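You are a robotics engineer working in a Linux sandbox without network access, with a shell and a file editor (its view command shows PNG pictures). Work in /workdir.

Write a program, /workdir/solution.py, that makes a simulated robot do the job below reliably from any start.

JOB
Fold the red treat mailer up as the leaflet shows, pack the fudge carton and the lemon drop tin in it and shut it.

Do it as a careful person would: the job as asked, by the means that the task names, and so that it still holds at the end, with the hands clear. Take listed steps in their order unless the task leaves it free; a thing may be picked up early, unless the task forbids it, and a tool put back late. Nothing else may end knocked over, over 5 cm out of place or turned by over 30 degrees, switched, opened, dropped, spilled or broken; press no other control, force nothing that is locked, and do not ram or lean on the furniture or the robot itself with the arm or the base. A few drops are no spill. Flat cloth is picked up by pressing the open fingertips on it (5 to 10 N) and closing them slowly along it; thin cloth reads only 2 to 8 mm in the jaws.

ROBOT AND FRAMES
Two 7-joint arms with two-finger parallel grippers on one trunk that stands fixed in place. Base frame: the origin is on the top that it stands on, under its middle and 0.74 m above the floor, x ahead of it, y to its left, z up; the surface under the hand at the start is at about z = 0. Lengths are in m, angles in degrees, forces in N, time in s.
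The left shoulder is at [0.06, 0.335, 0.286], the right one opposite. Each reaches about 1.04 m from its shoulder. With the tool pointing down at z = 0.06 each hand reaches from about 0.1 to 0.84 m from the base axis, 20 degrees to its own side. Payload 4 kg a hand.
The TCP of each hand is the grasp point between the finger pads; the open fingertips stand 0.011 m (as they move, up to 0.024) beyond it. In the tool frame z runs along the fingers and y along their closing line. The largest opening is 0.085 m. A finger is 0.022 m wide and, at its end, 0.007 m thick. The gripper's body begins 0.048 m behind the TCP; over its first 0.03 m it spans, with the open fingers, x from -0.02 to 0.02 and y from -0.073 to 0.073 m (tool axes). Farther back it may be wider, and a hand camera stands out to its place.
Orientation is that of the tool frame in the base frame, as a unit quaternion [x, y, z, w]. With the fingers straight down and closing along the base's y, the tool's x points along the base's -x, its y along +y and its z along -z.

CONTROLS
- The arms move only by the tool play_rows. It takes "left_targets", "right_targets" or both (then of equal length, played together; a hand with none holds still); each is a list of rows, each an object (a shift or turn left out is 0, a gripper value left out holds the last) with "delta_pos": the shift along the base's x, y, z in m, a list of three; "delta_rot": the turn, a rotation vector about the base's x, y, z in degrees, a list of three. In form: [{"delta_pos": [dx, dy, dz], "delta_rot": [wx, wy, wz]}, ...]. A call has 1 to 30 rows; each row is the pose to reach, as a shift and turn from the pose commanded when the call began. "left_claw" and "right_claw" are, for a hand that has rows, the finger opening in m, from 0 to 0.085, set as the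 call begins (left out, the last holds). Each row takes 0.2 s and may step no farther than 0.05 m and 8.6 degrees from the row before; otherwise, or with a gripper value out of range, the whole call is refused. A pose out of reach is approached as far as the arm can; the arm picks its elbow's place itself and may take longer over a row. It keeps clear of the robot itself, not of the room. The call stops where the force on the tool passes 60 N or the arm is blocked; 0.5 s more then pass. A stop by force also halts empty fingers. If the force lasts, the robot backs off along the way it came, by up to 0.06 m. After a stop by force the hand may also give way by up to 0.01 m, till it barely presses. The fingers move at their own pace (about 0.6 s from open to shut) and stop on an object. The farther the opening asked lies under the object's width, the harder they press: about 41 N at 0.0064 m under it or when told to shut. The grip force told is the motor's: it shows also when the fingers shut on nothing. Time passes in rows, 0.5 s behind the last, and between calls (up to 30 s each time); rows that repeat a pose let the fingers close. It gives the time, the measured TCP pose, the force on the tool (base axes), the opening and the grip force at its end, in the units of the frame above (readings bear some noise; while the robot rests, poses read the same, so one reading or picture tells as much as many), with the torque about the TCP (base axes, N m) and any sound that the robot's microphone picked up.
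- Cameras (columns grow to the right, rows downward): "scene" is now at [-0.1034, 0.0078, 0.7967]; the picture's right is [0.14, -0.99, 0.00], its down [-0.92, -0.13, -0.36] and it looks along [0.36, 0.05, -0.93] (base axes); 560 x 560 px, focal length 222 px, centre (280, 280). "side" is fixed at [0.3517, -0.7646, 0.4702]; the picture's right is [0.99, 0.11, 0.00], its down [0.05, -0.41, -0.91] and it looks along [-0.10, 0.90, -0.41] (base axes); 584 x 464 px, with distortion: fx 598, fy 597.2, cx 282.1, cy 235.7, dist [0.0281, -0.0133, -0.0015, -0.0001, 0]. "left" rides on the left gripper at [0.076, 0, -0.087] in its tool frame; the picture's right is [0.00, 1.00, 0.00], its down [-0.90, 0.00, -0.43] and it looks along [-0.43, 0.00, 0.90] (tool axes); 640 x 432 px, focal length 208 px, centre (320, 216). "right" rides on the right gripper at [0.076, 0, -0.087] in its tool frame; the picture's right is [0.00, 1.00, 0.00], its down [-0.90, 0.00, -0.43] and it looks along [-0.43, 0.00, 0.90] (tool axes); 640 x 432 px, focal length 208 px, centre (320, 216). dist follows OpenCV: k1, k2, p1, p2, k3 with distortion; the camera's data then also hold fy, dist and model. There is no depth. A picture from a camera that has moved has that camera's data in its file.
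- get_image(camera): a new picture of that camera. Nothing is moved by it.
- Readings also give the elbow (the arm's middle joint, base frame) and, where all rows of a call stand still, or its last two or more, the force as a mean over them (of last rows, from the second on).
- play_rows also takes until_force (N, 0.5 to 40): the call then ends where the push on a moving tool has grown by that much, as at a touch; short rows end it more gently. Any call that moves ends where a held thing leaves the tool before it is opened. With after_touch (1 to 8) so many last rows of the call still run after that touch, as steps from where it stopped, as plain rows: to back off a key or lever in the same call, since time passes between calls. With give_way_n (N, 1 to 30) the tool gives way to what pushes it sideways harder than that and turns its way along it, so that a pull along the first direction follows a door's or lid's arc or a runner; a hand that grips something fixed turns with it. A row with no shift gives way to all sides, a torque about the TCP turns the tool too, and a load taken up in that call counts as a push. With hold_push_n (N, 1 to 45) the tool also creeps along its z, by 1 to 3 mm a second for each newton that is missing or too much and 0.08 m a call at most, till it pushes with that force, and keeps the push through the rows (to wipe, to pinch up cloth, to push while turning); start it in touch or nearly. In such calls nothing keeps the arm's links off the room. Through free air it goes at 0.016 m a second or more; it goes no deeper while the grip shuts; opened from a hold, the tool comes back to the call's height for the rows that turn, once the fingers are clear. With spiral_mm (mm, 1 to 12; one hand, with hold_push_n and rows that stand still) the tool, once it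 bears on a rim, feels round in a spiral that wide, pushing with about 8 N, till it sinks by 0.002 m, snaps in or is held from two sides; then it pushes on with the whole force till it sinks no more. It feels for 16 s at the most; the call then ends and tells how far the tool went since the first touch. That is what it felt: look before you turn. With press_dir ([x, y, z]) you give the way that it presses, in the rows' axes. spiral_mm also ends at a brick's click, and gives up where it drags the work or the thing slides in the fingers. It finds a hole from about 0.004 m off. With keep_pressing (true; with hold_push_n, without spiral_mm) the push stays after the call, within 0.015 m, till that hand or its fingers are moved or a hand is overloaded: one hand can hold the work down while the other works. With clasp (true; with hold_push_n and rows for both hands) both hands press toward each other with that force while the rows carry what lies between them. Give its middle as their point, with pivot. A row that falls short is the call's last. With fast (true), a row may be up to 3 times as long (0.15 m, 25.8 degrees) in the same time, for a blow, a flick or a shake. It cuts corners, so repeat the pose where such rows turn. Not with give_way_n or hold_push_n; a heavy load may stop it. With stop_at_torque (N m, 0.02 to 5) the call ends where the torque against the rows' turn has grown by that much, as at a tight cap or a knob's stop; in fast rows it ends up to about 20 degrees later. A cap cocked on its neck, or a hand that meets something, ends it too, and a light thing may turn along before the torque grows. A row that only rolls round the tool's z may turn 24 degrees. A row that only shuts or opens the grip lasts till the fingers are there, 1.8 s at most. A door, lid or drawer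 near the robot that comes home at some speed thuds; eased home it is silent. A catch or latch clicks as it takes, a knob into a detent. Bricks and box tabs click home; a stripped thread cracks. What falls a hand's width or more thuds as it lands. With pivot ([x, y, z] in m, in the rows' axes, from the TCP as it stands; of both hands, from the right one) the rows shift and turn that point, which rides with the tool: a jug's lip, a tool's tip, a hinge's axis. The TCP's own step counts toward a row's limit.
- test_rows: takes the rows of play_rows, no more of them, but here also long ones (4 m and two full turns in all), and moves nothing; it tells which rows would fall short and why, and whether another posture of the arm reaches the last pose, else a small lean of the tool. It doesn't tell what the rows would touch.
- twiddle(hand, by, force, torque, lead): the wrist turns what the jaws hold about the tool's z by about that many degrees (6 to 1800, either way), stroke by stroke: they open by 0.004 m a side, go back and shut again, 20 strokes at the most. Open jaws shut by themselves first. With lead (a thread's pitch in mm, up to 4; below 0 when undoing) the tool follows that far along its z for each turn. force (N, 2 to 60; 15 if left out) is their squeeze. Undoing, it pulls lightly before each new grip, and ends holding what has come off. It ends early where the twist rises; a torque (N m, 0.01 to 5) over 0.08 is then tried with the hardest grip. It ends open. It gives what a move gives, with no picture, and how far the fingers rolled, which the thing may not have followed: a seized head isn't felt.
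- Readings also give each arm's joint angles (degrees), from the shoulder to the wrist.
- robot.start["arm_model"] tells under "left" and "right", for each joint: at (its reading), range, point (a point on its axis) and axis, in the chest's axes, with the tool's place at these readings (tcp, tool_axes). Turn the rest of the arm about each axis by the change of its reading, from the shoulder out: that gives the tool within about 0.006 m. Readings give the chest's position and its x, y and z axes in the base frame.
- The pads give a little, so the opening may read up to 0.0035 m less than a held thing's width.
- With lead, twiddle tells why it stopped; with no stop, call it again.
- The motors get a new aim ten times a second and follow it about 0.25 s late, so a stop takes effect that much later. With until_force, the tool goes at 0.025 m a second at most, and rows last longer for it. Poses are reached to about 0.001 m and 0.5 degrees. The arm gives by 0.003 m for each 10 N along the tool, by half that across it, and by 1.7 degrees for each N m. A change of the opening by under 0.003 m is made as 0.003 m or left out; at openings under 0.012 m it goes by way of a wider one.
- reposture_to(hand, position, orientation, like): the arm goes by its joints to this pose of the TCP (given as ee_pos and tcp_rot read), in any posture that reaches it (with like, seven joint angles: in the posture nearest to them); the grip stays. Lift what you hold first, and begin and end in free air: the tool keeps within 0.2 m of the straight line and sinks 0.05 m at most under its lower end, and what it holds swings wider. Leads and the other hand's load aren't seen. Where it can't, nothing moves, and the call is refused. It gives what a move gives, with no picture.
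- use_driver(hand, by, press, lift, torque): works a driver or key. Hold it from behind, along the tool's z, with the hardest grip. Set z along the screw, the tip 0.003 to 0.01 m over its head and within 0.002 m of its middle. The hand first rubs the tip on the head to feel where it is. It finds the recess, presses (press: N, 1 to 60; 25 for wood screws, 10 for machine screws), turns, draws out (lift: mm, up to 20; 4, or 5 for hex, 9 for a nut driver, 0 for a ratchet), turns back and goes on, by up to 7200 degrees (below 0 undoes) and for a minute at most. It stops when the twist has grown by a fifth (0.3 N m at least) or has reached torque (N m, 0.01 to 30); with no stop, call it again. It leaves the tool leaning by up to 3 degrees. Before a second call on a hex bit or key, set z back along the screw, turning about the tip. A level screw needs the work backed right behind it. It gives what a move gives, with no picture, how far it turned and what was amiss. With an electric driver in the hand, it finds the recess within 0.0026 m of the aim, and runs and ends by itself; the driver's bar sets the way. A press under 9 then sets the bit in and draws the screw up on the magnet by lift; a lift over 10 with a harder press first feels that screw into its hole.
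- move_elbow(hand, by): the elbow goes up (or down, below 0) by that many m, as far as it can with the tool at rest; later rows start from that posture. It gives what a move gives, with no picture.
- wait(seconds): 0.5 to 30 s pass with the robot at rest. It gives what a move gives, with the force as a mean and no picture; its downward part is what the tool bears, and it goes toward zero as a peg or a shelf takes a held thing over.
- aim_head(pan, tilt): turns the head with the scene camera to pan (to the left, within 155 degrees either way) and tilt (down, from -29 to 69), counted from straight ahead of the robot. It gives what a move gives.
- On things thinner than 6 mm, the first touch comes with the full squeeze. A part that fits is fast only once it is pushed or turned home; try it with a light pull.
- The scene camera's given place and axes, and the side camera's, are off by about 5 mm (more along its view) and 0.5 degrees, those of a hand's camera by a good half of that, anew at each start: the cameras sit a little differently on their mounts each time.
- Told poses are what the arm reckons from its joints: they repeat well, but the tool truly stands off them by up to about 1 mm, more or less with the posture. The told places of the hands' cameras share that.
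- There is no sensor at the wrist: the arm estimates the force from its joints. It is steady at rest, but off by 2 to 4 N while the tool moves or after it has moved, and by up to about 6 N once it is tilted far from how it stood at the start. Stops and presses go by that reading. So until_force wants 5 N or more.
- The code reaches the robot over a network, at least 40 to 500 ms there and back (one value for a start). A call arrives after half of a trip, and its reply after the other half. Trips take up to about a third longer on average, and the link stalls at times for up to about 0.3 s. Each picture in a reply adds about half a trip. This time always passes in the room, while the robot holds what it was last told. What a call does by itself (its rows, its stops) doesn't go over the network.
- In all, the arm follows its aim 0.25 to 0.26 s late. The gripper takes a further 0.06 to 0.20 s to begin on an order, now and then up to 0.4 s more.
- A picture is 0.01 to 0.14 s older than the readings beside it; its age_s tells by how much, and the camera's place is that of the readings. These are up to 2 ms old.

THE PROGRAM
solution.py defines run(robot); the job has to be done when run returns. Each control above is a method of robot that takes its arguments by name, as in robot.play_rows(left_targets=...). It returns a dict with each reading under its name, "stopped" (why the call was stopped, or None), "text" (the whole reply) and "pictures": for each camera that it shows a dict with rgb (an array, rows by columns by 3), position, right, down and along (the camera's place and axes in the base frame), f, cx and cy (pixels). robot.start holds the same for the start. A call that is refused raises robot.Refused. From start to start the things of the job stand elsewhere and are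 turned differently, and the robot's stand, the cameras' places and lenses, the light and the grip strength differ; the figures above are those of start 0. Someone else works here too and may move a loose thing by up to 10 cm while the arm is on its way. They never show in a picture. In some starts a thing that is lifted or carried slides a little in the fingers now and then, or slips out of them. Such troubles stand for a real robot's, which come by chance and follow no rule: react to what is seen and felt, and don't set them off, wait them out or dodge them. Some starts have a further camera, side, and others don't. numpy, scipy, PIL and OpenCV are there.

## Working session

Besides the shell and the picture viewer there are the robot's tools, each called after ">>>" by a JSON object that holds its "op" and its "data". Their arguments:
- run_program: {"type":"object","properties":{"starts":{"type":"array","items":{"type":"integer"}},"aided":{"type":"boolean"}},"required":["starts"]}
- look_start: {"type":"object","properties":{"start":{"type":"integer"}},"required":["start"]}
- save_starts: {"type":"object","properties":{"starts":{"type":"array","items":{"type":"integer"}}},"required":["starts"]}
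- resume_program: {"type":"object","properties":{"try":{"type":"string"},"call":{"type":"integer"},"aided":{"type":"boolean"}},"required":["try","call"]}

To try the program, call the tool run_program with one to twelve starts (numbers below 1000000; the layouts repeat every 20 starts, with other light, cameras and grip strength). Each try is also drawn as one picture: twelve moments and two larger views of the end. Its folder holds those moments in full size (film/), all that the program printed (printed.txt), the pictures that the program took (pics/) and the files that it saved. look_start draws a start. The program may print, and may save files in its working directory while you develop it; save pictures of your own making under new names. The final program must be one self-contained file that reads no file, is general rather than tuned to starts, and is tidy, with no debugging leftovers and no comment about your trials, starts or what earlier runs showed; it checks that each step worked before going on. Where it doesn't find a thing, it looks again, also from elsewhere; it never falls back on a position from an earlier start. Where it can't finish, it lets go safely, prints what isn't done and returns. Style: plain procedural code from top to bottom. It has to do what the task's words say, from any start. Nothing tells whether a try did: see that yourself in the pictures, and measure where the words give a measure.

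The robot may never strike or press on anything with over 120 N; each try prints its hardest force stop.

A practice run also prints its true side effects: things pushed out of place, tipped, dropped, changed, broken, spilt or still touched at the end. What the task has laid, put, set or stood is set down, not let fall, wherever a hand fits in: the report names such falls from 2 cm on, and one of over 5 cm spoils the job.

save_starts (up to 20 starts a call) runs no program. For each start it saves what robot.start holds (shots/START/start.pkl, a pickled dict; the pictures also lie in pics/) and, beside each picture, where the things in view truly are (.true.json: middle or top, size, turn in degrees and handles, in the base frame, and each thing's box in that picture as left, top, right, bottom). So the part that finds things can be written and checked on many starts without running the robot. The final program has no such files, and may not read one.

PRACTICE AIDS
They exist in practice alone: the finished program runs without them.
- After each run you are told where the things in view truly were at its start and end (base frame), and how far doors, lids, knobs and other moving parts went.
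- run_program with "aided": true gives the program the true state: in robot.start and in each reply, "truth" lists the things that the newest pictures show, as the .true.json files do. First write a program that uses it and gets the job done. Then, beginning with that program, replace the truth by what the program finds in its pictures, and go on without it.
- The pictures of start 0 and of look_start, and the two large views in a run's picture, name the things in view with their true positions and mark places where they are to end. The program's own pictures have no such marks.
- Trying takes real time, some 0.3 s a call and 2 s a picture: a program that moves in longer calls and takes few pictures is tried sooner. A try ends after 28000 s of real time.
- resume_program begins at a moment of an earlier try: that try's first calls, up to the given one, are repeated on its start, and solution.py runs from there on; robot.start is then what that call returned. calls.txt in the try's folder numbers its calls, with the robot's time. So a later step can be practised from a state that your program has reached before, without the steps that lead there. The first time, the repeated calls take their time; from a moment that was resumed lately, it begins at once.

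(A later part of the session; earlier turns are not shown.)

```bash
cd /workdir && cat dev/p5_fold.py
```

```text
# ---------------------------------------------------------------- the front and back wall

def flap_pose(hand, hinge, out, corner, lean, turn):
    """Shut fingers behind a flap, their leading corner at (outward, up) from the flap's hinge."""
    nose = -11.0 if abs(wrap(turn - out)) < 90 else 11.0
    return at(hand, np.r_[hinge + corner[0] * unit(out), corner[1]], turn, lean * unit(out), nose=(nose, 0))


def hold_pose(hand, spot, turn, lean, jaws=85.0):
    """Spread fingertips on the flat card, the hand leaning toward its camera side."""
    return at(hand, (*spot, CARD), turn, lean * unit(turn), jaws=jaws, nose=(11 * np.sign(lean), 0))


def behind_flap(hand, hinge, out, length, angle, overlap, lean, turn):
    """Pose in which the fingers bear a flap at this angle, reaching 'overlap' past its free edge."""
    edge = length * unit(angle) + CARD / 2 * unit(angle - 90) + (0, CARD / 2)
    return flap_pose(hand, hinge, out, edge - overlap * unit(max(angle, 90 - lean)), lean, turn)


def peel(hand, hinge, out, length, turn):
    """Lift a flat flap by friction: a steady push on its cut edge while the fingertips rise along its arc."""
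    inward = np.r_[-unit(out + state["box"][2]), 0.0]

    def pose(outward, up, lean=0.0):
        return flap_pose(hand, hinge, out, (outward, up), lean, turn)

    def lift(push, level, lean):
        fly({hand: [raised(state["pose"][hand], 2), pose(length + 12, 26), pose(length + 10, 6)]}, 120.0)
        go(hand, [pose(length + 8, level)], 30.0)
        arc = [pose(length * unit(angle)[0] - 1, level + length * unit(angle)[1], lean * angle / 30)
               for angle in (0,) * 9 + (1, 3, 7, 12, 18, 24, 30)]
        play({hand: arc}, {}, hold_push_n=push, press_dir=inward.tolist())
        state["pose"][hand] = measured(hand)
        note("lift", err(hand), (measured(hand) - arc[-1])[:3] @ inward)
        return -force(hand) @ inward > push / 2

    for push in (14, 16, 18):
        if lift(push, -0.3, 0):
            break
    # The crease now keeps the flap ajar: take its edge again, higher up on the fingers.
    lift(9, 0.5, 22)


def raise_flap(name, hand, hinge, out, length, to, pause):
    """Bend a flap up to an angle and hold it there for the crease to set; gives the angle at which it then stays."""
    if state["folds"].get(name, 0) < 20:
        peel(hand, hinge, out, length, out)
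    else:
        fly({hand: [flap_pose(hand, hinge, out, (length + 12, 8), 20, out)]}, 120.0)
    way = [behind_flap(hand, hinge, out, length, angle, 11, 25, out) for angle in np.linspace(45, to, int(to / 10))]
    go(hand, way, 50.0, pause=pause)
    fly({hand: way[-2:3:-2] + [flap_pose(hand, hinge, out, (48, 66), 15, out)]}, 120.0)
    return measure_fold(name, look("scene"))


def fold_front_wall():
    hinge = np.array([50.0, -51.4])
    for attempt in range(4):
        fly({"left": over("left", raised(hold_pose("left", (25, 10), 90, 25), 20), 60),
             "right": over("right", flap_pose("right", hinge, -90, (70, 20), 0, -90), 110)},
            jaws={"left": 85, "right": 0})
        moved = locate()
        if moved > 40:
            place_blank()
        elif moved < 8:
            press("left", hold_pose("left", (25, 10), 90, 25), 34)
            if raise_flap("front", "right", hinge, -90, 58, 151, 12.0) >= 75:
                state["folds"].update({"front": 87, "front ear+": -13, "front ear-": -13})
                return
    raise GiveUp("the front wall does not stay up")


def raise_tuck():
    """Bend the tuck flap up, so that it can serve as a handle."""
    hinge = np.array([45.0, 209.1])
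    for attempt in range(3):
        fly({"left": [raised(state["pose"]["left"], 60), flap_pose("left", hinge, 90, (64, 70), 0, 90),
                      flap_pose("left", hinge, 90, (64, 20), 0, 90)]}, jaws={"left": 0})
        fly({"right": over("right", raised(hold_pose("right", (20, 165), -90, 30), 20), 110)}, jaws={"right": 85})
        locate()
        press("right", hold_pose("right", (20, 165), -90, 30), 34)
        if raise_flap("tuck", "left", hinge, 90, 52, 105, 0.4) >= 40:
            return
    raise GiveUp("the tuck flap does not come up")


def drawing_pose(angle):
    """The left hand on the tuck flap, with back wall and lid in line at this angle to the table."""
    crease = np.array([51.4, CARD / 2]) + np.interp(angle, [0, 30], [157.7, 157.0]) * unit(angle)
    tilt = np.interp(angle, [0, 45, 96], [90, 92, 98])
    y, z = crease + 18.5 * unit(tilt)
    return at("left", (-30, y, z), 0, (0, 90 - tilt))


def draw_back_wall():
    """By the tuck flap, draw lid and back wall upright and let them back: the crease then keeps them ajar."""
    hold = hold_pose("right", (36, 5), -90, 30)
    fly({"right": over("right", raised(hold, 150), 160)})
    set_elbow("right", 300)
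    fly({"right": [raised(hold, 20)]})
    press("right", hold, 34)
    fly({"left": [at("left", (-30, 222, 66), 0, jaws=0), at("left", (-30, 222, 20), 0)]}, jaws={"left": 85})
    go("left", [at("left", (-30, 209.1, 20), 0)], 40.0, jaws=0, pause=0.8)
    note("gripped", opening("left"))
    if not holds_card("left"):
        raise GiveUp("the tuck flap is not in the fingers")
    go("left", [drawing_pose(angle) for angle in np.linspace(0, 96, 15)], 110.0, pause=2.0)
    note("drawn", err())
    go("left", [drawing_pose(angle) for angle in np.linspace(90, 46, 7)], 120.0)
    note("eased", err())

    # Left to itself the blank would now tip over, so the right hand takes up its next hold first.
    hold = hold_pose("right", (192, 0), 0, 0, jaws=70)
    fly({"right": over("right", raised(hold, 12), 110)}, jaws={"right": 70})
    press("right", hold, 44)
    go("left", [drawing_pose(36)], 80.0)
    set_jaws("left", 85)
    fly({"left": [raised(state["pose"]["left"], 60), at("left", (65, 250, 200), 90, (0, 20))]})
    state["folds"].update(back=35, tuck=30)
    locate("back")


def fold_back_wall():
    """Push the wall on from behind, far past upright, so that it springs back to nearly upright."""
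    raise_tuck()
    draw_back_wall()
    hinge = np.array([76.0, 51.4])
    for attempt in range(3):
        fly({"left": [flap_pose("left", hinge, 90, (190, 90), 40, 90), flap_pose("left", hinge, 90, (125, 30), 54, 90)]},
            jaws={"left": 0})
        way = [behind_flap("left", hinge, 90, 58, angle, 11, np.interp(angle, [80, 137], [54, 35]), 90)
               for angle in np.linspace(45, 144, 12)]
        go("left", way, 70.0, pause=10.0)
        note("swung", err())
        fly({"left": way[-3:3:-2] + [flap_pose("left", hinge, 90, (95, 70), 45, 90)]}, 120.0)
        state["folds"].update(back=80)
        if measure_fold("back", look("scene")) >= 60:
            return
        locate("back")
    raise GiveUp("the back wall does not stay up")


# ---------------------------------------------------------------- holding and sliding the box

# Grips on the lid: the fingertips' way out from its middle and up from its crease, the hand's outward lean,
# and how far the jaws open.
CORNER = (72.0, 68.0, 36.0, 70.0)
TOP = (55.0, 80.0, 25.0, 85.0)


def outside(side, y, z, lean, x=175.0):
    """That end's hand beside its end of the box."""
    return at(hand_at(side), (x * side, y, z), 90 - 90 * side, (lean * side, 0))


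def wall_grip(side, y=-51.4, z=30.0):
    return outside(side, y, z, 15, 55.0)


def hold_front_wall(side):
    hand = hand_at(side)
    for attempt in range(3):
        fly({hand: over(hand, wall_grip(side, -57, 70), 125)}, jaws={hand: 45})
        go(hand, [wall_grip(side, -54)], 100.0)
        go(hand, [wall_grip(side)], 30.0, jaws=0, pause=0.6)
        note("wall gripped", opening(hand))
        if holds_card(hand):
            return
        let_front_wall_go(side)
        locate()
    raise GiveUp("the front wall does not come into the fingers")


def let_front_wall_go(side):
    set_jaws(hand_at(side), 30)
    fly({hand_at(side): [wall_grip(side, z=85), wall_grip(side, -60, 125)]})


def lid_grip(side, grip, wall, lid, back=0.0, down=0.0):
    """That end's hand on the lid, with back wall and lid standing at these angles to the table."""
    hand, (x, y, yaw), (out, up, lean, _) = hand_at(side), state["box"], grip
    tip = np.r_[side * (out + back * unit(lean)[1]),
                (51.4, CARD / 2 - down) + 58 * unit(wall) + (up + back * unit(lean)[0]) * unit(lid)]
    upright = at(hand, tip, 90 - 90 * side, (lean * side, 0))
    rot = Rotation.from_rotvec(np.r_[unit(yaw), 0.0] * (lid - 90), degrees=True) * orientation(upright)
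    tip = np.r_[turned(tip[:2] + (0, max(wall - lid, 0) / 12), yaw) + (x, y), tip[2]]
    return pose_from(tip - rot.apply([0, 0, tip_length(CARD)]), rot, upright[3])


def hold_lid(side, wall, lid, grip=CORNER):
    """Take the lid, meeting it halfway if it sags, and hold it at these angles."""
    hand = hand_at(side)
    for attempt in range(3):
        pose, folds = lid_grip(side, grip, wall, lid), state["folds"]
        sag = (lid_grip(side, grip, folds["back"], folds["back"] + folds.get("lid", 0)) - pose) * (0.5, 0.5, 0, 0, 0, 0)
        fly({hand: [outside(side, 10, 180, 30, 165), lid_grip(side, grip, wall, lid, 75) + sag]}, jaws={hand: grip[3]})
        go(hand, [pose + sag, pose], 100.0)
        set_jaws(hand, 0, 0.6)
        state["grips"][side] = grip, wall, lid, 0.0, 0.0
        note("lid gripped", opening(hand), err(hand))
        if holds_card(hand) and opening(hand) < 5:
            folds.update(back=wall, lid=lid - wall)
            return
        let_lid_go(side)
        locate("back", "lid")
    raise GiveUp("the lid does not come into the fingers")


def move_lid(side, wall, lid, down=0.0):
    """Bring back wall and held lid to these angles; going down with them presses the box onto the table."""
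    hand, before = hand_at(side), state["grips"][side]
    state["grips"][side] = after = before[0], wall, lid, 0.0, down
    go(hand, [state["pose"][hand] + lid_grip(side, *after) - lid_grip(side, *before)], 45.0)
    state["folds"].update(back=wall, lid=lid - wall)
    note("lid moved", err(hand))


def let_lid_go(side):
    hand, (grip, wall, lid, _, down) = hand_at(side), state["grips"][side]
    set_jaws(hand, 40 if grip == CORNER else 85)
    away = [outside(side, 10, 180, 25, 180)] if grip == CORNER else []
    fly({hand: [lid_grip(side, grip, wall, lid, 75)] + away})


def slide_box(side, *goals):
    """That end's hand slides the box along to another pose by what it holds of it."""
    hand, way = hand_at(side), []
    grip, knots = state["pose"][hand], [state["box"], *(goal + state["shift"] for goal in goals)]
    for start, goal in zip(knots, knots[1:]):
        for box in np.linspace(start, goal, int(abs(goal[2] - start[2]) / 8) + 2)[1:]:
            spin = box[2] - knots[0][2]
            way.append(np.r_[box[:2] + turned(grip[:2] - knots[0][:2], spin), grip[2], grip[3] + spin,
                             turned(grip[4:], spin)])
    go(hand, way, 120.0)
    state["box"] = knots[-1]
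    locate()


def turn_box():
    """Bring the box round, its lid toward the robot, so that each arm faces one end of it."""
    fly({"right": [raised(state["pose"]["right"], 200)], "left": [raised(state["pose"]["left"], 90)]})
    set_elbow("right", 250, np.array([300.0, -300.0 + state["shift"][1], 260.0, -45.0, 0.0, 0.0]))
    fly({"left": over("left", wall_grip(1, -60, 250), 265)})
    set_elbow("left", 130)
    locate("back")
    hold_front_wall(1)
    slide_box(1, np.array([310.0, -20.0, 70.0]), SIDES_POSE + (0, 30, 0))
    set_elbow("right", 190)


# ---------------------------------------------------------------- the ears

def ear_pose(side, name, angle, clear=0.0):
    """Shut fingers on the outer face of an ear that is folded by this angle."""
    if name == "front":
        end, hinge, reach, z, lean = -1, 51.4, 36.0, 29.0, (14, 3)
    else:
        # Low down and far out at first, or the unheld back wall would give way instead of its ear.
        end, hinge, reach = 1, 55.0, np.interp(angle, [20, 100, 150], [44, 32, 30])
        z, lean = np.interp(angle, [20, 70], [14, 19]), (46, np.interp(angle, [30, 90], [0, -15]))
    normal = unit(angle - 90)
    x, y = (90.0, -hinge) + reach * unit(angle) + (np.abs(normal) @ (11, 7) + CARD / 2 + clear) * normal
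    return at(hand_at(side), (x * side, -y * end, z), 90 - 90 * side, (lean[0] * side, lean[1]))


def fold_ears(side):
    """Sweep each ear at that end round, well past square, so that it springs back to about square."""
    hand, mark, todo = hand_at(side), MARKS[side], ["back", "front"]
    approaches = {"back": (outside(side, 82, 29, 38), ear_pose(side, "back", 0, 18)),
                  "front": (outside(side, -86, 25, 14), ear_pose(side, "front", 0, 26))}
    fly({hand: over(hand, outside(side, -45, 150, 0, 135), 150)}, jaws={hand: 0})
    locate("back")
    note_negative(side)
    for attempt in range(3):
        fly({hand: [outside(side, -20, 70, 25)]})
        for name in todo:
            fly({hand: approaches[name]})
            go(hand, [ear_pose(side, name, angle) for angle in np.linspace(0, 160, 14)], 70.0, pause=3.0)
            note("ear", err(hand))
            fly({hand: [ear_pose(side, name, 130), ear_pose(side, name, 105), ear_pose(side, name, 80, 8),
                        outside(side, 0, 25, 20)]}, 150.0)
            state["folds"][name + " ear" + mark] = 85
        fly({hand: [outside(side, -20, 100, 15), outside(side, -45, 150, 0, 135)]})
        locate("back")
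        views = look("scene", hand)
        todo = [name for name in todo if measure_fold(name + " ear" + mark, views, (-10, 5, 85)) < 85]
        if not todo:
            return
    raise GiveUp("an ear does not stay folded in")


def fold_all_ears():
    fold_ears(-1)
    hold_front_wall(-1)
    let_front_wall_go(1)
    set_elbow("left", 140, outside(1, -60, 170, 15, 170))
    slide_box(-1, SIDES_POSE + (0, -30, 0))
    fold_ears(1)


# ---------------------------------------------------------------- the side walls

def side_pose(side, x, z, lean, aside, jaws=0.0, y=-4.0):
    """Fingers astride a side wall, the gripping face of the outer fingertip at x, z; 'aside' clears the lid."""
    return at(hand_at(side), (x * side, y, z), -90, (lean * side, -aside), jaws=jaws, nose=(0, -side * jaws / 2))


def tilted(pose, side, angle):
    """A holding pose after the box has been tipped up about the bottom edge of that end."""
    yaw = state["box"][2]
    edge = np.r_[state["box"][:2] + 94.0 * side * unit(yaw), 0.0]
    swing = Rotation.from_rotvec(np.r_[unit(yaw + 90), 0.0] * angle * side, degrees=True)
    return pose_from(edge + swing.apply(pose[:3] - edge), swing * orientation(pose), pose[3])


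def curl_side(side):
    """Tip the box to get the fingers under that side's flap, carry the flap up and bend it in over the ears."""
    hand, holder, mark = hand_at(side), hand_at(-side), MARKS[side]

    def way(*knots):
        return [side_pose(side, *knot) for knot in knots]
    for attempt in range(3):
        move_lid(-side, 77, 84, 3)
        grip = state["pose"][holder]
        fly({hand: over(hand, side_pose(side, 236, 13, 27, 0), 50)}, jaws={hand: 0})
        go(holder, [tilted(grip, -side, angle) for angle in (3, 6, 9)], 40.0)
        go(hand, way((208, 12, 33, 0)), 60.0)
        go(holder, [tilted(grip, -side, angle) for angle in (6, 3, 1.5, 0.5, 0)], 40.0)
        go(hand, way((197, 37, 33, 0), (184, 57, 32, 0), (160, 80, 32, 3), (125, 94, 32, 10), (90, 96, 28, 16),
                     (62, 89, 20, 20)), 80.0)
        move_lid(-side, 87, 92, 3)
        go(hand, way((48, 72, 8, 22), (45, 54, 0, 22), (48, 42, 0, 22), (54, 31, 0, 22), (60, 26, 0, 22)), 80.0, pause=4.0)
        note("curled", err(hand))
        fly({hand: way((47, 45, 0, 22), (50, 75, 8, 22), (75, 100, 18, 18), (130, 118, 18, 10))}, 110.0)
        state["folds"].update({"top" + mark: 56, "inner" + mark: 30})
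        if measure_fold("outer" + mark) >= 35:
            return
        state["folds"].update({"top" + mark: 0, "inner" + mark: 0})
        fly({hand: way((236, 110, 27, 0))})
        locate()
    raise GiveUp("a side flap does not come up")


def roll_side(side):
    """Roll the inner wall over the ears and pinch it to the outer wall; gives how thick the whole wall then is."""
    hand = hand_at(side)
    fly({hand: [side_pose(side, 165, 80, 42, 4, 85), side_pose(side, 155, 32, 48, 4, 85)]}, jaws={hand: 85})
    go(hand, [side_pose(side, x, z, 48, 4, 85) for x, z in ((124, 21), (114, 28), (105, 32), (95, 34))], 70.0)
    for jaws in (77, 69, 61, 54, 48, 42, 36, 30):
        lean, aside = np.interp(jaws, [12, 42, 50], [0, 38, 48]), np.interp(jaws, [12, 50], [22, 4])
        go(hand, [side_pose(side, 95.5, 34, lean, aside, jaws)], 60.0, jaws=jaws)
    note("half", opening(hand), err(hand))

    # The tab has to ride over the floor, which takes a pinch low down.
    go(hand, [side_pose(side, 95.5, 28, 9, 20, 30), side_pose(side, 95.5, 20, 0, 22, 30)], 40.0)
    for jaws in (24, 18, 12):
        go(hand, [side_pose(side, 95.5, 20, 0, 22, jaws)], 60.0, jaws=jaws)
    for attempt in range(4):
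        set_jaws(hand, 0)
        if opening(hand) < 10.5:
            break
        set_jaws(hand, opening(hand) + 5)
    go(hand, [side_pose(side, 94, 12, 0, 22, 9)], 20.0)
    thickness = opening(hand)
    note("down", thickness, err(hand), state["clicks"])
    go(hand, [side_pose(side, 94.5, 17, 0, 22, 9)], 30.0, jaws=20)
    fly({hand: [side_pose(side, 90, 76, 0, 22)]}, 100.0)
    return thickness


def close_side(side):
    """Roll that side's wall and press it home from above, until its tab clicks into the floor."""
    hand, mark, clicks = hand_at(side), MARKS[side], state["clicks"]
    for attempt in range(3):
        if 8 < roll_side(side) < 10.5:
            set_jaws(hand, 0, 0.2)
            press(hand, side_pose(side, 89, 66, 0, 22), 28)
            note("pressed", err(hand), state["clicks"])
        fly({hand: [side_pose(side, 89, 80, 0, 22)]})
        state["folds"].update({"outer" + mark: 90, "top" + mark: 94, "inner" + mark: 86})
        if state["clicks"] > clicks:
            return
        fly({hand: [side_pose(side, 150, 118, 18, 10)]})
        locate()
    raise GiveUp("the tab of a side wall does not click home")


def hold_side(side):
    """Pinch a finished side wall."""
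    hand = hand_at(side)
    fly({hand: [side_pose(side, 90, 80, 0, 22, y=-14), side_pose(side, 90, 30, 0, 22)]}, 120.0, jaws={hand: 28})
    set_jaws(hand, 0)
    if not holds_card(hand):
        raise GiveUp("the side wall does not come into the fingers")


def fold_sides():
    """The hands take turns: one holds the box while the other works on its own end."""
    locate("back", "lid")
    hold_lid(1, 77, 82)
    let_front_wall_go(-1)
    slide_box(1, SIDES_POSE + (0, 30, 0))
    curl_side(-1)
    hold_lid(-1, 87, 92)
    move_lid(1, 87, 92)
    let_lid_go(1)
    slide_box(-1, SIDES_POSE + (0, -30, 0))
    curl_side(1)
    close_side(1)
    hold_side(1)
    move_lid(-1, 89, 90)
    let_lid_go(-1)
    slide_box(1, SIDES_POSE + (0, 30, 0))
    close_side(-1)
    set_jaws("left", 26, 0.2)
    fly({hand_at(end): [raised(state["pose"][hand_at(end)], 55), side_pose(end, 150, 130, 15, 15)] for end in (1, -1)})
    state["folds"].update(back=89.5, lid=0)
    locate("lid")
```

```bash
cd /workdir && cat nn.py dev/dbg.py dev/mont.py && ls runs/070_start38 runs/070_start38/pics | head -150 && python3 nn.py 070 'curled|FOLD (low|row)' 'lid|ow|wt|iw' 60; python3 nn.py 069 'curled|FOLD (low|row)' 'lid|ow|wt|iw' 60
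```

```text
#!/usr/bin/env python3
# nn.py run [regex of lines] [regex of folds to keep] [tail n]
import sys,re,glob
for d in sorted(glob.glob('runs/'+sys.argv[1]+('*' if '_' not in sys.argv[1] else ''))):
    pat=sys.argv[2] if len(sys.argv)>2 else '.'; keep=sys.argv[3] if len(sys.argv)>3 else 'fw|bw|lid|tf'
    L=[l.rstrip() for l in open(d+'/notes.txt') if re.search(pat,l)]
    if len(sys.argv)>4: L=L[-int(sys.argv[4]):]
    print('==',d[5:])
    for l in L:
        l=re.sub(r' (\w+)=-?\d+',lambda m:m.group(0) if re.fullmatch(keep,m.group(1)) else '',l)
        l=re.sub(r'\s+',' ',l).replace('[ ','[').replace(' ]',']').replace(' tilt 0','').replace('-0. ','0 ').replace('. ',' ').replace('.]',']').replace('stopped in row','row')
        print(l[:230].strip())
# ---- development only
import json
SHORT = {"front wall": "fw", "back wall": "bw", "lid": "lid", "tuck flap": "tf"}
def short(truth):
    seen = {}
    for t in truth or []:
        n = t["name"].replace("red treat mailer ", "")
        seen[SHORT.get(n, "".join(w[0] for w in n.split()) if "now" in t and " " in n else n)] = t
    return seen
MOCK = lambda: "touch" in vars(state["robot"])
def true_now(cams=("side",)):
    seen = {}
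    for c in cams: seen.update(short(state["robot"].get_image(camera=c).get("truth")))
    return seen
def say(s):
    if MOCK(): print(s)
    else:
        with open("notes.txt", "a") as f: f.write(s + "\n")
def describe(T):
    s = ""; m = T.get("red treat mailer")
    if m and "box" in state:
        d = turned(1000 * np.array(m["centre"][:2]) - state["box"][:2], -state["box"][2])
        s += " | off %.1f %.1f %.1f tilt %d" % (*d, wrap(m["yaw"] - state["box"][2]), m["tilt"])
        for n in ("fudge carton", "lemon drop tin"):
            if n in T:
                d = turned(1000 * (np.array(T[n]["centre"][:2]) - m["centre"][:2]), -m["yaw"])
                if np.abs(d).max() < 110: s += " %s(%.0f %.0f z%.0f a%.0f)" % (n[0], *d, 1000 * T[n]["centre"][2], wrap(2 * (T[n]["yaw"] - m["yaw"])) / 2)
    return s + " " + " ".join("%s=%.0f" % (n, t["now"]) for n, t in sorted(T.items()) if abs(t.get("now", 0)) > 1.5 and re.search(ONLY[0], n))
def note(what, *vals, T=None):
    r = state["reading"]
    s = " ".join(str(np.round(v, 1)) if not isinstance(v, (str, bool, np.bool_)) else str(v) for v in vals)
    if T is None and (MOCK() or what in LOOK): T = true_now(LOOK.get(what, ("side",)))
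    if T: s += describe(T)
    if MOCK():
        s += " || " + " ".join("%s~%s:%.0f" % (a.replace("left_", "L").replace("right_", "R"), b, f) for (a, b), f in state["robot"].touch.items() if f > .5 and not ("pad" in a and b in ("floor", "table", "fw", "tf", "bw", "lid"))); state["robot"].touch.clear()
        if ELB[0]: s += " E " + " ".join("%s%d..%d q6>%d" % (h[0], *e) for h, e in state["robot"].elb.items() if e[0] < 999); state["robot"].elb = dict.fromkeys(HANDS, (999, -999, 999))
    elif ELB[0]:
        s += " | e %d %d" % (100 * r["left_elbow"][1], 100 * r["right_elbow"][1])
    say("%4.0f #%d %s %s" % (r["time_s"], CALLS[0], what, s))
def watch(tag):
    TAG[0] = tag; T = true_now(("scene", "left", "right")); TAG[0] = ""
    note("@" + tag, T=T); return T
LONG = {'fw': 'front', 'bw': 'back', 'lid': 'lid', 'tf': 'tuck'}
for _a, _m in (('r', '+'), ('l', '-')): LONG.update({_a + 'fe': 'front ear' + _m, _a + 'be': 'back ear' + _m, _a + 'lw': 'wing' + _m, _a + 'ow': 'outer' + _m, _a + 'wt': 'top' + _m, _a + 'iw': 'inner' + _m})
BRIEF = {v: k for k, v in LONG.items()}
def recent():
    T = {}
    for t in RECENT[-3:]: T.update(short(t))
    return T
def note_located(pose, bent, loose, shares):
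    old, state["box"] = state["box"], pose
    note("LOC", (100 * shares).astype(int), "moved", np.r_[turned((pose - old)[:2], -old[2]), wrap(pose[2] - old[2])], *("%s~%d" % (BRIEF[n], bent[n]) for n in loose), T=recent())
    state["box"] = old
def note_fold(name, scores):
    note("FOLD", "%s~%d" % (BRIEF[name], state["folds"][name]), (scores - scores.min()).astype(int) if len(scores) < 5 else "", T=recent())
    t = recent().get(BRIEF[name])
    if t and abs(t["now"] - state["folds"][name]) > 25: say("     > OVERRIDE %s" % name); state["folds"][name] = 90 if t["now"] > 75 else t["now"]
def note_negative(side):
    views = look("scene", hand_at(side))
    for n in ("back", "front"): measure_fold(n + " ear" + MARKS[side], views, (-10, 5, 85))
def true_box(cams=("scene",)):
    m = true_now(cams)["red treat mailer"]
    state["box"] = np.array([1000 * m["centre"][0], 1000 * m["centre"][1], m["yaw"]])
def item_error(name, place):
    t = recent().get({"carton": "fudge carton", "tin": "lemon drop tin", "ring": "lemon drop tin"}[name.split()[-1]])
    return np.r_[place[:2] - 1000 * np.array(t["centre"][:2]), wrap(2 * (place[2] - t["yaw"])) / 2 * ("carton" in name)] if t else "?"
def note_begin(robot):
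    state["robot"] = robot if "touch" in vars(robot) else trace(robot)
def begin(robot):
    state.update(robot=robot, reading=robot.start, pose={}, clicks=0, shift=np.zeros(3), folds={}, items={}, grips={}, mounts={c: np.zeros(6) for c in ("scene",) + HANDS}, arms=robot.start.get("arm_model") or ARMS)
    note_begin(robot)
    for h in HANDS: state["pose"][h] = measured(h)
    if "touch" in vars(robot):
        for h in HANDS: state["pose"][h][3] = -180 if h == "left" else 180
        def true_item(name):
            t = true_now()[{"carton": "fudge carton", "tin": "lemon drop tin"}[name]]
            return np.array([1000 * t["centre"][0], 1000 * t["centre"][1], t["yaw"]])
        def m_find(names, hands=HANDS):
            fly({hand: over(hand, lookout(hand), 250) for hand in hands}); state["items"].update({n: true_item(n) for n in names})
        def m_locate(*loose):
            T = true_now(); m = T["red treat mailer"]; old = state["box"]
            state["box"] = np.array([1000 * m["centre"][0], 1000 * m["centre"][1], old[2] + wrap(m["yaw"] - old[2])])
            state["folds"].update({n: T[BRIEF[n]]["now"] for n in loose})
            note("LOC", state["box"] - old); return np.hypot(*(state["box"] - old)[:2]) + 2 * abs(state["box"][2] - old[2])
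        def m_fold(name, views=None, angles=range(0, 100, 5)):
            a = true_now()[BRIEF[name]]["now"]; state["folds"][name] = min(angles, key=lambda x: abs(x - a)); note("FOLD", name, a); return state["folds"][name]
        globals().update(find_items=m_find, item_near=lambda v, n, a, r=0: true_item(n.split()[-1]), locate=m_locate, measure_fold=m_fold, look=lambda *c: [{"place": np.zeros(3)} for _ in c])
LOOK = {k: ('scene',) for k in ('GIVEUP', 'lowered', 'straight', 'guided', 'entered', 'home', 'dragged')}; ONLY = ['.']; ELB = [0]; TAG = [""]; RECENT = []; CALLS = [0]
def err(*hands):
    return " ".join("%s d%s z%.1f F%s" % (h[0].upper(), np.round((measured(h) - state["pose"][h])[:3], 1), measured(h)[2], np.round(force(h)).astype(int)) for h in hands or HANDS)
def trace(robot):
    def wrapped(n):
        def call(**k):
            r = getattr(robot, n)(**k); CALLS[0] += 1
            if n == "get_image":
                RECENT.append(r.get("truth"))
                with open("looks.jsonl", "a") as f: f.write(json.dumps(dict(n=CALLS[0], tag=TAG[0], items={k: list(v) for k, v in state["items"].items()}, camera=k["camera"], truth=r.get("truth"), box=list(state.get("box", [])), folds=state["folds"], mounts={c: list(m) for c, m in state["mounts"].items()}), default=float) + "\n")
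            elif r["stopped"] or "sound" in r["text"].lower(): say("     > #%d %s %s" % (CALLS[0], (r["stopped"] or "")[:80], " ".join(l[:70] for l in r["text"].split("\n") if "sound" in l.lower())))
            if n == "play_rows" and not r["stopped"]:
                for h in HANDS:
                    d = np.linalg.norm(1000 * np.array(r[h + "_ee_pos"]) - state["pose"][h][:3])
                    if d > 3 + np.linalg.norm(r[h + "_force"]) / 1.8 and "hold_push_n" not in k: say("     > #%d SHORT %s %.0f %s" % (CALLS[0], h, d, " ".join(l[:260] for l in r["text"].split("\n") if not re.match("(left|right|time|chest|head|pict)", l))))
            return r
        return call
    class Proxy:
        def __getattr__(s, n): return wrapped(n) if n not in ("Refused", "start") else getattr(robot, n)
    return Proxy()
ARMS = {'left': {'at': [1.15, 17.63, -34.16, 82.27, 9.88, 83.07, 144.77], 'range': [[-175.0, 175.0], [-126.0, 126.0], [-175.0, 175.0], [2.0, 145.0], [-175.0, 175.0], [-117.0, 117.0], [-175.0, 175.0]], 'point': [[0.06, 0.33, -0.1283], [0.0601, 0.3354, 0.0], [0.1239, 0.3405, 0.2005], [0.1841, 0.334, 0.4021], [0.3496, 0.2094, 0.3782], [0.4354, 0.1486, 0.3654], [0.4354, 0.1484, 0.198]], 'axis': [[0.0, 0.0, -1.0], [0.02, 0.9998, 0.0], [0.3028, -0.0061, 0.9531], [0.5516, 0.8166, -0.17], [0.8109, -0.5727, -0.1202], [0.577, 0.8168, 0.0003], [0.0006, 0.0, -1.0]], 'slides': [False, False, False, False, False, False, False], 'tcp': [0.4355, 0.1484, 0.0559], 'tool_axes': [[-1.0, 0.0001, -0.0006], [0.0001, 1.0, 0.0], [0.0006, 0.0, -1.0]]}, 'right': {'at': [-17.6, 15.78, -50.48, 88.52, 12.21, 81.33, 146.36], 'range': [[-175.0, 175.0], [-126.0, 126.0], [-175.0, 175.0], [2.0, 145.0], [-175.0, 175.0], [-117.0, 117.0], [-175.0, 175.0]], 'point': [[0.06, -0.33, -0.1283], [0.0584, -0.3351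, 0.0], [0.111, -0.3585, 0.2025], [0.1622, -0.3705, 0.4063], [0.3306, -0.251, 0.3767], [0.4177, -0.1928, 0.3611], [0.4179, -0.1923, 0.1936]], 'axis': [[0.0, 0.0, 1.0], [0.3023, 0.9532, 0.0], [-0.2592, 0.0822, -0.9623], [-0.5152, 0.831, 0.2098], [-0.8233, -0.5479, 0.1481], [-0.5539, 0.8326, 0.0007], [-0.0019, -0.0021, 1.0]], 'slides': [False, False, False, False, False, False, False], 'tcp': [0.4182, -0.192, 0.0516], 'tool_axes': [[-1.0, 0.0, -0.0019], [0.0, 1.0, 0.0021], [0.0019, 0.0021, -1.0]]}}
def recall(mounts=None, **k):
    state.update(k)
    if mounts: state["mounts"] = {c: np.array(m) for c, m in mounts.items()}
import sys,glob
from PIL import Image,ImageDraw
# usage: mont.py cols width [crop=l,t,r,b] files...
cols=int(sys.argv[1]);w=int(sys.argv[2]);fs=[];crop=None
for a in sys.argv[3:]:
    if a.startswith('crop='): crop=tuple(map(int,a[5:].split(','))) if a[5:] else None
    else: fs+=[(f,crop) for f in sorted(glob.glob(a))]
ims=[]
for f,c in fs:
    im=Image.open(f).convert('RGB')
    if c: im=im.crop(c)
    im=im.resize((w,int(im.height*w/im.width)),Image.LANCZOS)
    d=ImageDraw.Draw(im);d.rectangle((0,0,150,11),fill='black');d.text((1,0),f.split('/')[1][:3]+' '+f.split('/')[-1],fill='yellow');ims.append(im)
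h=max(i.height for i in ims)
W=Image.new('RGB',(cols*w,h*((len(ims)+cols-1)//cols)))
for i,im in enumerate(ims): W.paste(im,((i%cols)*w,(i//cols)*h))
W.save('v.png')
runs/070_start38:
calls.txt
film
film.png
looks.jsonl
notes.txt
pics
printed.txt
solution.py

runs/070_start38/pics:
000_left.json
000_left.png
000_right.json
000_right.png
000_scene.json
000_scene.png
000_side.json
000_side.png
005_left.json
005_left.png
006_right.json
006_right.png
009_scene.json
009_scene.png
010_left.json
010_left.png
011_right.json
011_right.png
013_scene.json
013_scene.png
014_left.json
014_left.png
015_right.json
015_right.png
019_left.json
019_left.png
026_scene.json
026_scene.png
030_scene.json
030_scene.png
031_left.json
031_left.png
032_right.json
032_right.png
034_left.json
034_left.png
042_scene.json
042_scene.png
045_scene.json
045_scene.png
046_left.json
046_left.png
047_right.json
047_right.png
048_scene.json
048_scene.png
049_left.json
049_left.png
050_right.json
050_right.png
052_scene.json
052_scene.png
053_left.json
053_left.png
054_right.json
054_right.png
059_scene.json
059_scene.png
060_left.json
060_left.png
061_right.json
061_right.png
063_scene.json
063_scene.png
064_left.json
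064_left.png
065_right.json
065_right.png
069_scene.json
069_scene.png
070_left.json
070_left.png
071_right.json
071_right.png
076_scene.json
076_scene.png
077_left.json
077_left.png
078_right.json
078_right.png
098_scene.json
098_scene.png
101_scene.json
101_scene.png
102_left.json
102_left.png
103_right.json
103_right.png
118_scene.json
118_scene.png
137_scene.json
137_scene.png
138_left.json
138_left.png
139_right.json
139_right.png
146_scene.json
146_scene.png
153_scene.json
153_scene.png
154_left.json
154_left.png
155_right.json
155_right.png
160_scene.json
160_scene.png
161_left.json
161_left.png
162_right.json
162_right.png
165_scene.json
165_scene.png
166_left.json
166_left.png
167_right.json
167_right.png
168_scene.json
168_scene.png
169_right.json
169_right.png
179_scene.json
179_scene.png
180_left.json
180_left.png
181_right.json
181_right.png
182_scene.json
182_scene.png
183_right.json
183_right.png
191_scene.json
191_scene.png
192_left.json
192_left.png
193_right.json
193_right.png
195_scene.json
195_scene.png
196_left.json
== 070_start0
365 #198 curled R d[0.3 0 0.2] z48.5 F[-1 2 2]
367 #202 FOLD low~50 | off -0.5 1.0 0.7
404 #220 curled L d[-0.2 -0.6 0.5] z48.8 F[0 -2 4]
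407 #224 FOLD row~50 | off 0.4 0.4 0.2 lid=2
== 070_start13
304 #184 curled R d[0 0.5 0.7] z49.0 F[1 2 4]
306 #188 FOLD low~55 | off 1.8 -1.0 0.4 lid=2
338 #206 curled L d[0 0 0.1] z48.4 F[1 -2 2]
341 #210 FOLD row~50 | off -1.0 -0.3 -1.9 lid=2
== 070_start22
338 #199 curled R d[0 0 0] z48.3 F[-1 2 2]
341 #203 FOLD low~50 | off -0.2 -0.5 0.1
376 #221 curled L d[-0.2 0 0.5] z48.8 F[-1 -3 3]
378 #225 FOLD row~50 | off 1.2 0.4 -0.4 lid=3
== 070_start38
329 #209 curled R d[0.2 0.2 0.1] z48.4 F[0 0 2]
331 #213 FOLD low~50 | off -1.2 -0.1 0.2
363 #231 curled L d[-0.3 -0.1 -0.5] z47.8 F[-1 -2 1]
366 #235 FOLD row~30 | off 10.5 2.4 0.3 lid=2
385 #247 curled L d[-0.5 -0.5 -0.3] z48.0 F[0 0 0]
387 #251 FOLD row~35 | off 2.0 1.0 0.2 lid=2
== 070_start5
360 #199 curled R d[0.3 0.7 0.6] z48.9 F[0 2 2]
363 #203 FOLD low~50 | off -0.4 1.6 0.8
399 #221 curled L d[0 -0.1 -0.1] z48.2 F[0 -1 3]
402 #225 FOLD row~50 | off -0.4 1.4 0.0 lid=3
== 070_start9
428 #201 curled R d[-0.1 -0.2 0.2] z48.5 F[0 1 2]
431 #205 FOLD low~55 | off 1.3 -0.5 0.4 lid=2
474 #223 curled L d[0 -0.1 0.1] z48.4 F[-1 -3 5]
476 #227 FOLD row~55 | off -0.8 0.7 -0.1 lid=3
== 069_start14
352 #182 curled R d[-0.2 0.7 0.2] z48.5 F[-1 3 1]
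356 #186 FOLD low~50 | off -1.0 1.5 0.7
392 #204 curled L d[0.3 -0.5 0.2] z48.5 F[-2 -4 1]
395 #208 FOLD row~50 | off 0.2 -0.2 0.0 lid=2
== 069_start18
356 #218 curled R d[-0.1 0.1 0.1] z48.4 F[-5 5 1]
358 #222 FOLD low~55 | off 2.0 -1.7 0.3 lid=3
392 #240 curled L d[-0.2 -0.3 0.5] z48.8 F[-1 0 3]
394 #244 FOLD row~50 | off 1.3 0.2 0.1 lid=2
== 069_start2
341 #193 curled R d[-0.2 0.5 0] z48.3 F[-4 5 2]
343 #197 FOLD low~50 | off 1.1 -1.5 0.4
379 #215 curled L d[0 -0.4 0] z48.3 F[0 -1 2]
381 #219 FOLD row~50 | off 1.1 -1.1 -0.2 lid=3
== 069_start7
324 #194 curled R d[0.5 0.1 0.2] z48.5 F[-2 5 3]
327 #198 FOLD low~55 | off 1.5 -0.8 0.6 lid=2
359 #216 curled L d[-0.3 -0.1 0.3] z48.6 F[1 0 2]
362 #220 FOLD row~50 | off 0.5 1.4 -0.2 lid=2
```

```bash
cd /workdir && cat dev/p0_core.py dev/p1_arm.py dev/p7_run.py
```

```text
import re

import numpy as np
import cv2
from scipy.optimize import least_squares
from scipy.spatial.transform import Rotation

# ---------------------------------------------------------------- moving the hands
# A hand pose is [x, y, z, turn, lean_x, lean_y] in the base frame: the TCP, the compass direction of the
# camera side of the hand, and how far the wrist leans toward +x and +y.

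HANDS = ("left", "right")
TURN_FROM = {"left": -225.0, "right": -135.0}   # the wrist's travel spans a full turn from here
FINGERS_DOWN = Rotation.from_euler("x", 180, degrees=True)
CARD = 3.1
SHOULDERS = {"left": np.array([60.0, 335.0, 286.0]), "right": np.array([60.0, -335.0, 286.0])}

state = {}


class GiveUp(Exception):
    """A step could not be brought about."""


def hand_at(side):
    """The hand that belongs to that side: +1 is the robot's left and the box's +x end."""
    return HANDS[side < 0]


def unit(angle):
    return np.array([np.cos(np.radians(angle)), np.sin(np.radians(angle))])


def turned(points, angle):
    c, s = unit(angle)
    return np.asarray(points, float) @ np.array([[c, s], [-s, c]])


def wrap(angle):
    return (angle + 180.0) % 360.0 - 180.0


def orientation(pose):
    lean = Rotation.from_rotvec([-pose[5], pose[4], 0.0], degrees=True)
    return lean * Rotation.from_euler("z", pose[3], degrees=True) * FINGERS_DOWN


def tip_length(opening):
    """How far the fingertips stand beyond the TCP."""
    return np.sqrt(57.5 ** 2 - (opening / 2 - 5.7) ** 2) - 33.2


def pose_from(position, rot, near):
    """The pose with this position and orientation whose turn lies nearest to 'near'."""
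    tail = rot.apply([0, 0, -1.0])
    lean = tail[:2] / max(np.hypot(*tail[:2]), 1e-9) * np.degrees(np.arccos(np.clip(tail[2], -1, 1)))
    side = (Rotation.from_rotvec([lean[1], -lean[0], 0.0], degrees=True) * rot).apply([1.0, 0, 0])
    return np.r_[position, near + wrap(np.degrees(np.arctan2(side[1], side[0])) - near), lean]


def measured(hand):
    reading = state["reading"]
    roll = reading[hand + "_joint angles"][6] * (-1 if hand == "left" else 1)
    return pose_from(1000 * np.array(reading[hand + "_ee_pos"]), Rotation.from_quat(reading[hand + "_tcp_rot"]),
                     state["pose"][hand][3] if hand in state["pose"] else roll)


def force(hand):
    return np.array(state["reading"][hand + "_force"], float)


def opening(hand):
    return 1000 * state["reading"][hand + "_gripper_width"]


def at(hand, tip, turn, lean=(0, 0), jaws=0.0, nose=(0, 0), frame=None):
    """Pose that puts the fingertips' middle, or the point 'nose' (tool x, y) beside it, at 'tip' of a frame."""
    x, y, yaw = state["box"] if frame is None else frame
    pose = np.zeros(6)
    pose[3] = TURN_FROM[hand] + (turn + yaw - TURN_FROM[hand]) % 360
    pose[4:] = turned(lean, yaw)
    pose[:3] = np.r_[turned(tip[:2], yaw) + (x, y), tip[2]] - orientation(pose).apply([*nose, tip_length(jaws)])
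    return pose


def raised(pose, by):
    return pose + np.array([0, 0, by, 0, 0, 0])


def in_rows(start, way, speed, count=None):
    """Even steps along the waypoints: 'speed' mm a second at the most, and within a row's turn."""
    knots = np.array([start, *way])
    steps = np.diff(knots, axis=0)
    spin = np.hypot(steps[:, 4], steps[:, 5]) + np.abs(steps[:, 3])
    length = np.maximum(np.linalg.norm(steps[:, :3], axis=1) / (0.2 * speed), spin / 8.2)
    if count is None:
        cuts = np.maximum(np.ceil(length - 1e-6), 1).astype(int)
        return [a + step * (i + 1) / n for a, step, n in zip(knots, steps, cuts) for i in range(n)]
    along = np.r_[0, np.cumsum(length + 1e-6)]
    return [np.array([np.interp(t, along, column) for column in knots.T])
            for t in np.linspace(0, along[-1], count + 1)[1:]]


def play(rows, jaws, carrying=False, **options):
    """Play the hands' rows, 30 to a call; False if the robot stopped them."""
    claws = {hand + "_claw": float(width) / 1000 for hand, width in jaws.items() if width is not None}
    while any(rows.values()):
        count = max(len(in_rows(state["pose"][hand], poses[:1], 240.0)) for hand, poses in rows.items())
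        rows = {hand: in_rows(state["pose"][hand], poses[:1], 240.0, count) + poses[1:] for hand, poses in rows.items()}
        targets = {}
        for hand, poses in rows.items():
            start = state["pose"][hand]
            back = orientation(start).inv()
            targets[hand + "_targets"] = [
                {"delta_pos": ((pose[:3] - start[:3]) / 1000).tolist(),
                 "delta_rot": (orientation(pose) * back).as_rotvec(degrees=True).tolist()} for pose in poses[:30]]
            state["pose"][hand] = poses[:30][-1]
        state["reading"] = state["robot"].play_rows(**targets, **claws, **options)
        stopped, claws = state["reading"]["stopped"], {}
        state["clicks"] += "click" in state["reading"]["text"]
        if not stopped:
            # A hand that fell short of its row goes on from where it got to.
            state["pose"].update({hand: measured(hand) for hand in rows if np.linalg.norm(
                (measured(hand) - state["pose"][hand])[:3]) > 5 + np.linalg.norm(force(hand)) / 1.5})
            rows = {hand: poses[30:] for hand, poses in rows.items()}
            continue
        # A stop leaves both hands where they stand, without any push.
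        wanted, state["pose"] = state["pose"], {hand: measured(hand) for hand in HANDS}
        if carrying or "left the tool" not in stopped:
            return False
        # The robot takes card that both fingers only touched for a load: go on from where it stopped.
        row = re.search(r"row (\d+)", stopped)
        row = min(int(row.group(1)) if row else 30, len(poses[:30])) - 1
        rows = {hand: rows[hand][row:] if hand in rows else [wanted[hand]] * len(poses[row:]) for hand in HANDS}
    return True


def go(hand, way, speed=200.0, jaws=None, pause=0.0, **options):
    """Move one hand along waypoints, then stay there for 'pause' seconds."""
    rows = in_rows(state["pose"][hand], way, speed)
    done = play({hand: rows + rows[-1:] * int(round(pause / 0.2))}, {hand: jaws}, **options)
    if not done and "until_force" not in options:
        raise GiveUp("the %s hand was stopped: %s" % (hand, state["reading"]["stopped"]))
    return done


def together(rows, jaws=None):
    """Play rows for one or both hands; the hand with fewer waits for the other."""
    count = max(len(poses) for poses in rows.values())
    if not play({hand: poses + poses[-1:] * (count - len(poses)) for hand, poses in rows.items()}, jaws or {}):
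        raise GiveUp("a hand was stopped on its way: %s" % state["reading"]["stopped"])


def fly(ways, speed=220.0, jaws=None):
    """Move one or both hands along waypoints that end in free air, and make sure they got there."""
    together({hand: in_rows(state["pose"][hand], way, speed) for hand, way in ways.items()}, jaws)
    for hand, way in ways.items():
        for attempt in range(3):
            off = measured(hand) - way[-1]
            if np.linalg.norm(off[:3]) < 2.0 and np.abs(off[3:]).max() < 1.5:
                break
            if attempt == 2:
                raise GiveUp("the %s hand does not get to its place" % hand)
            state["pose"][hand] = measured(hand)
            go(hand, way[-1:], 100.0)


def set_jaws(hand, width, pause=0.4):
    go(hand, [state["pose"][hand]], jaws=width, pause=pause)


def over(hand, pose, height):
    """Waypoints up to a height, across, and down to the pose."""
    here = state["pose"][hand]
    up, across = raised(here, max(height - here[2], 0)), raised(pose, max(height - pose[2], 0))
    return [up, across, pose]


def press(hand, pose, newtons=25.0):
    """Lower the fingertips onto the card at this pose until the arm's give bears on it with about that force."""
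    before = force(hand)[2]
    depth = 1.5 + 0.3 * newtons
    go(hand, [raised(pose, 3), pose, raised(pose, -depth)], 60.0)
    for attempt in range(3):
        missing = newtons - (force(hand)[2] - before)
        if missing < 0.25 * newtons:
            return True
        depth += min(0.3 * missing, 4.0)
        go(hand, [raised(pose, -depth)], 30.0)
    return False



# ---------------------------------------------------------------- keeping the elbows in

def arm_at(hand, joints):
    """TCP, tool orientation and elbow for these joint angles, from the robot's own arm model."""
    model, start = state["arms"][hand], state["reading"]
    rot, shift, elbow = Rotation.from_matrix(np.array(start["chest axes"]).T), np.array(start["chest position"]), None
    for index, (angle, zero, point, axis) in enumerate(zip(joints, model["at"], model["point"], model["axis"])):
        place = rot.apply(point) + shift
        if index == 3:
            elbow = place
        rot = rot * Rotation.from_rotvec(np.array(axis) * (angle - zero), degrees=True)
        shift = place - rot.apply(point)
    tool = rot * Rotation.from_matrix(np.array(model["tool_axes"]).T)
    return 1000 * (rot.apply(model["tcp"]) + shift), tool, 1000 * elbow


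def set_elbow(hand, out, pose=None):
    """Swing the elbow until it stands 'out' mm from the robot's middle, and the hand through free air to a pose."""
    pose = state["pose"][hand] = state["pose"][hand] if pose is None else pose
    goal = orientation(pose)

    def misses(joints):
        tcp, tool, elbow = arm_at(hand, joints)
        return np.r_[tcp - pose[:3], 300 * (tool * goal.inv()).as_rotvec(),
                     0.1 * (elbow[1] - (out if hand == "left" else -out))]
    low, high = np.array(state["arms"][hand]["range"]).T + [[4.0], [-4.0]]
    low[[1, 5]] = 5.0
    fits = [least_squares(misses, (60, 25, 60, 115, -40, 60, roll), bounds=(low, high), max_nfev=25)
            for roll in (-90, 90)]
    joints = min(fits, key=lambda fit: fit.cost).x
    state["reading"] = state["robot"].reposture_to(hand=hand, position=(pose[:3] / 1000).tolist(),
                                                   orientation=goal.as_quat().tolist(), like=joints.tolist())


# ---------------------------------------------------------------- the job

def let_go():
    """Set down an item that is still held, open the fingers a little and draw both hands back."""
    state["pose"] = {hand: measured(hand) for hand in HANDS}
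    for hand in sorted(HANDS, key=holds_card):
        try:
            if opening(hand) > 30 and state["reading"][hand + "_grasp_force"] > 5:
                carry(hand, [raised(state["pose"][hand], 10 - state["pose"][hand][2])], 25.0, until_force=7)
            set_jaws(hand, min(opening(hand) + 12, 85))
            back = state["pose"][hand] + np.r_[orientation(state["pose"][hand]).apply([0, 0, -70]), 0, 0, 0]
            go(hand, [back, raised(back, max(250 - back[2], 0))], 80.0)
        except (GiveUp, state["robot"].Refused) as trouble:
            print("The %s hand could not be drawn back: %s" % (hand, trouble))


def run(robot):
    state.update(robot=robot, reading=robot.start, arms=robot.start["arm_model"], pose={}, clicks=0, shift=np.zeros(3),
                 folds={}, items={}, grips={}, mounts={camera: np.zeros(6) for camera in ("scene", *HANDS)})
    state["pose"] = {hand: measured(hand) for hand in HANDS}
    note_begin(robot)
    to_do = ["folding the mailer up", "packing the carton and the tin", "shutting the lid"]
    try:
        view = survey()
        find_items(WIDTHS)
        side, state["shift"] = choose_side(view)
        note("side", side, state["shift"], bare_share(view, -1) * 100, bare_share(view, 1) * 100)
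        park_items(side)
        place_blank()
        fold_front_wall()
        fold_back_wall()
        turn_box()
        fold_all_ears()
        fold_sides()
        del to_do[0]
        pack_items(side)
        del to_do[0]
        fold_wings(side)
        shut_lid(side)
        print("The mailer is folded, packed and shut.")
    except (GiveUp, robot.Refused) as trouble:
        note("GIVEUP", str(trouble))
        let_go()
        print("Stopped because %s. Not done: %s." % (trouble, ", ".join(to_do)))
```

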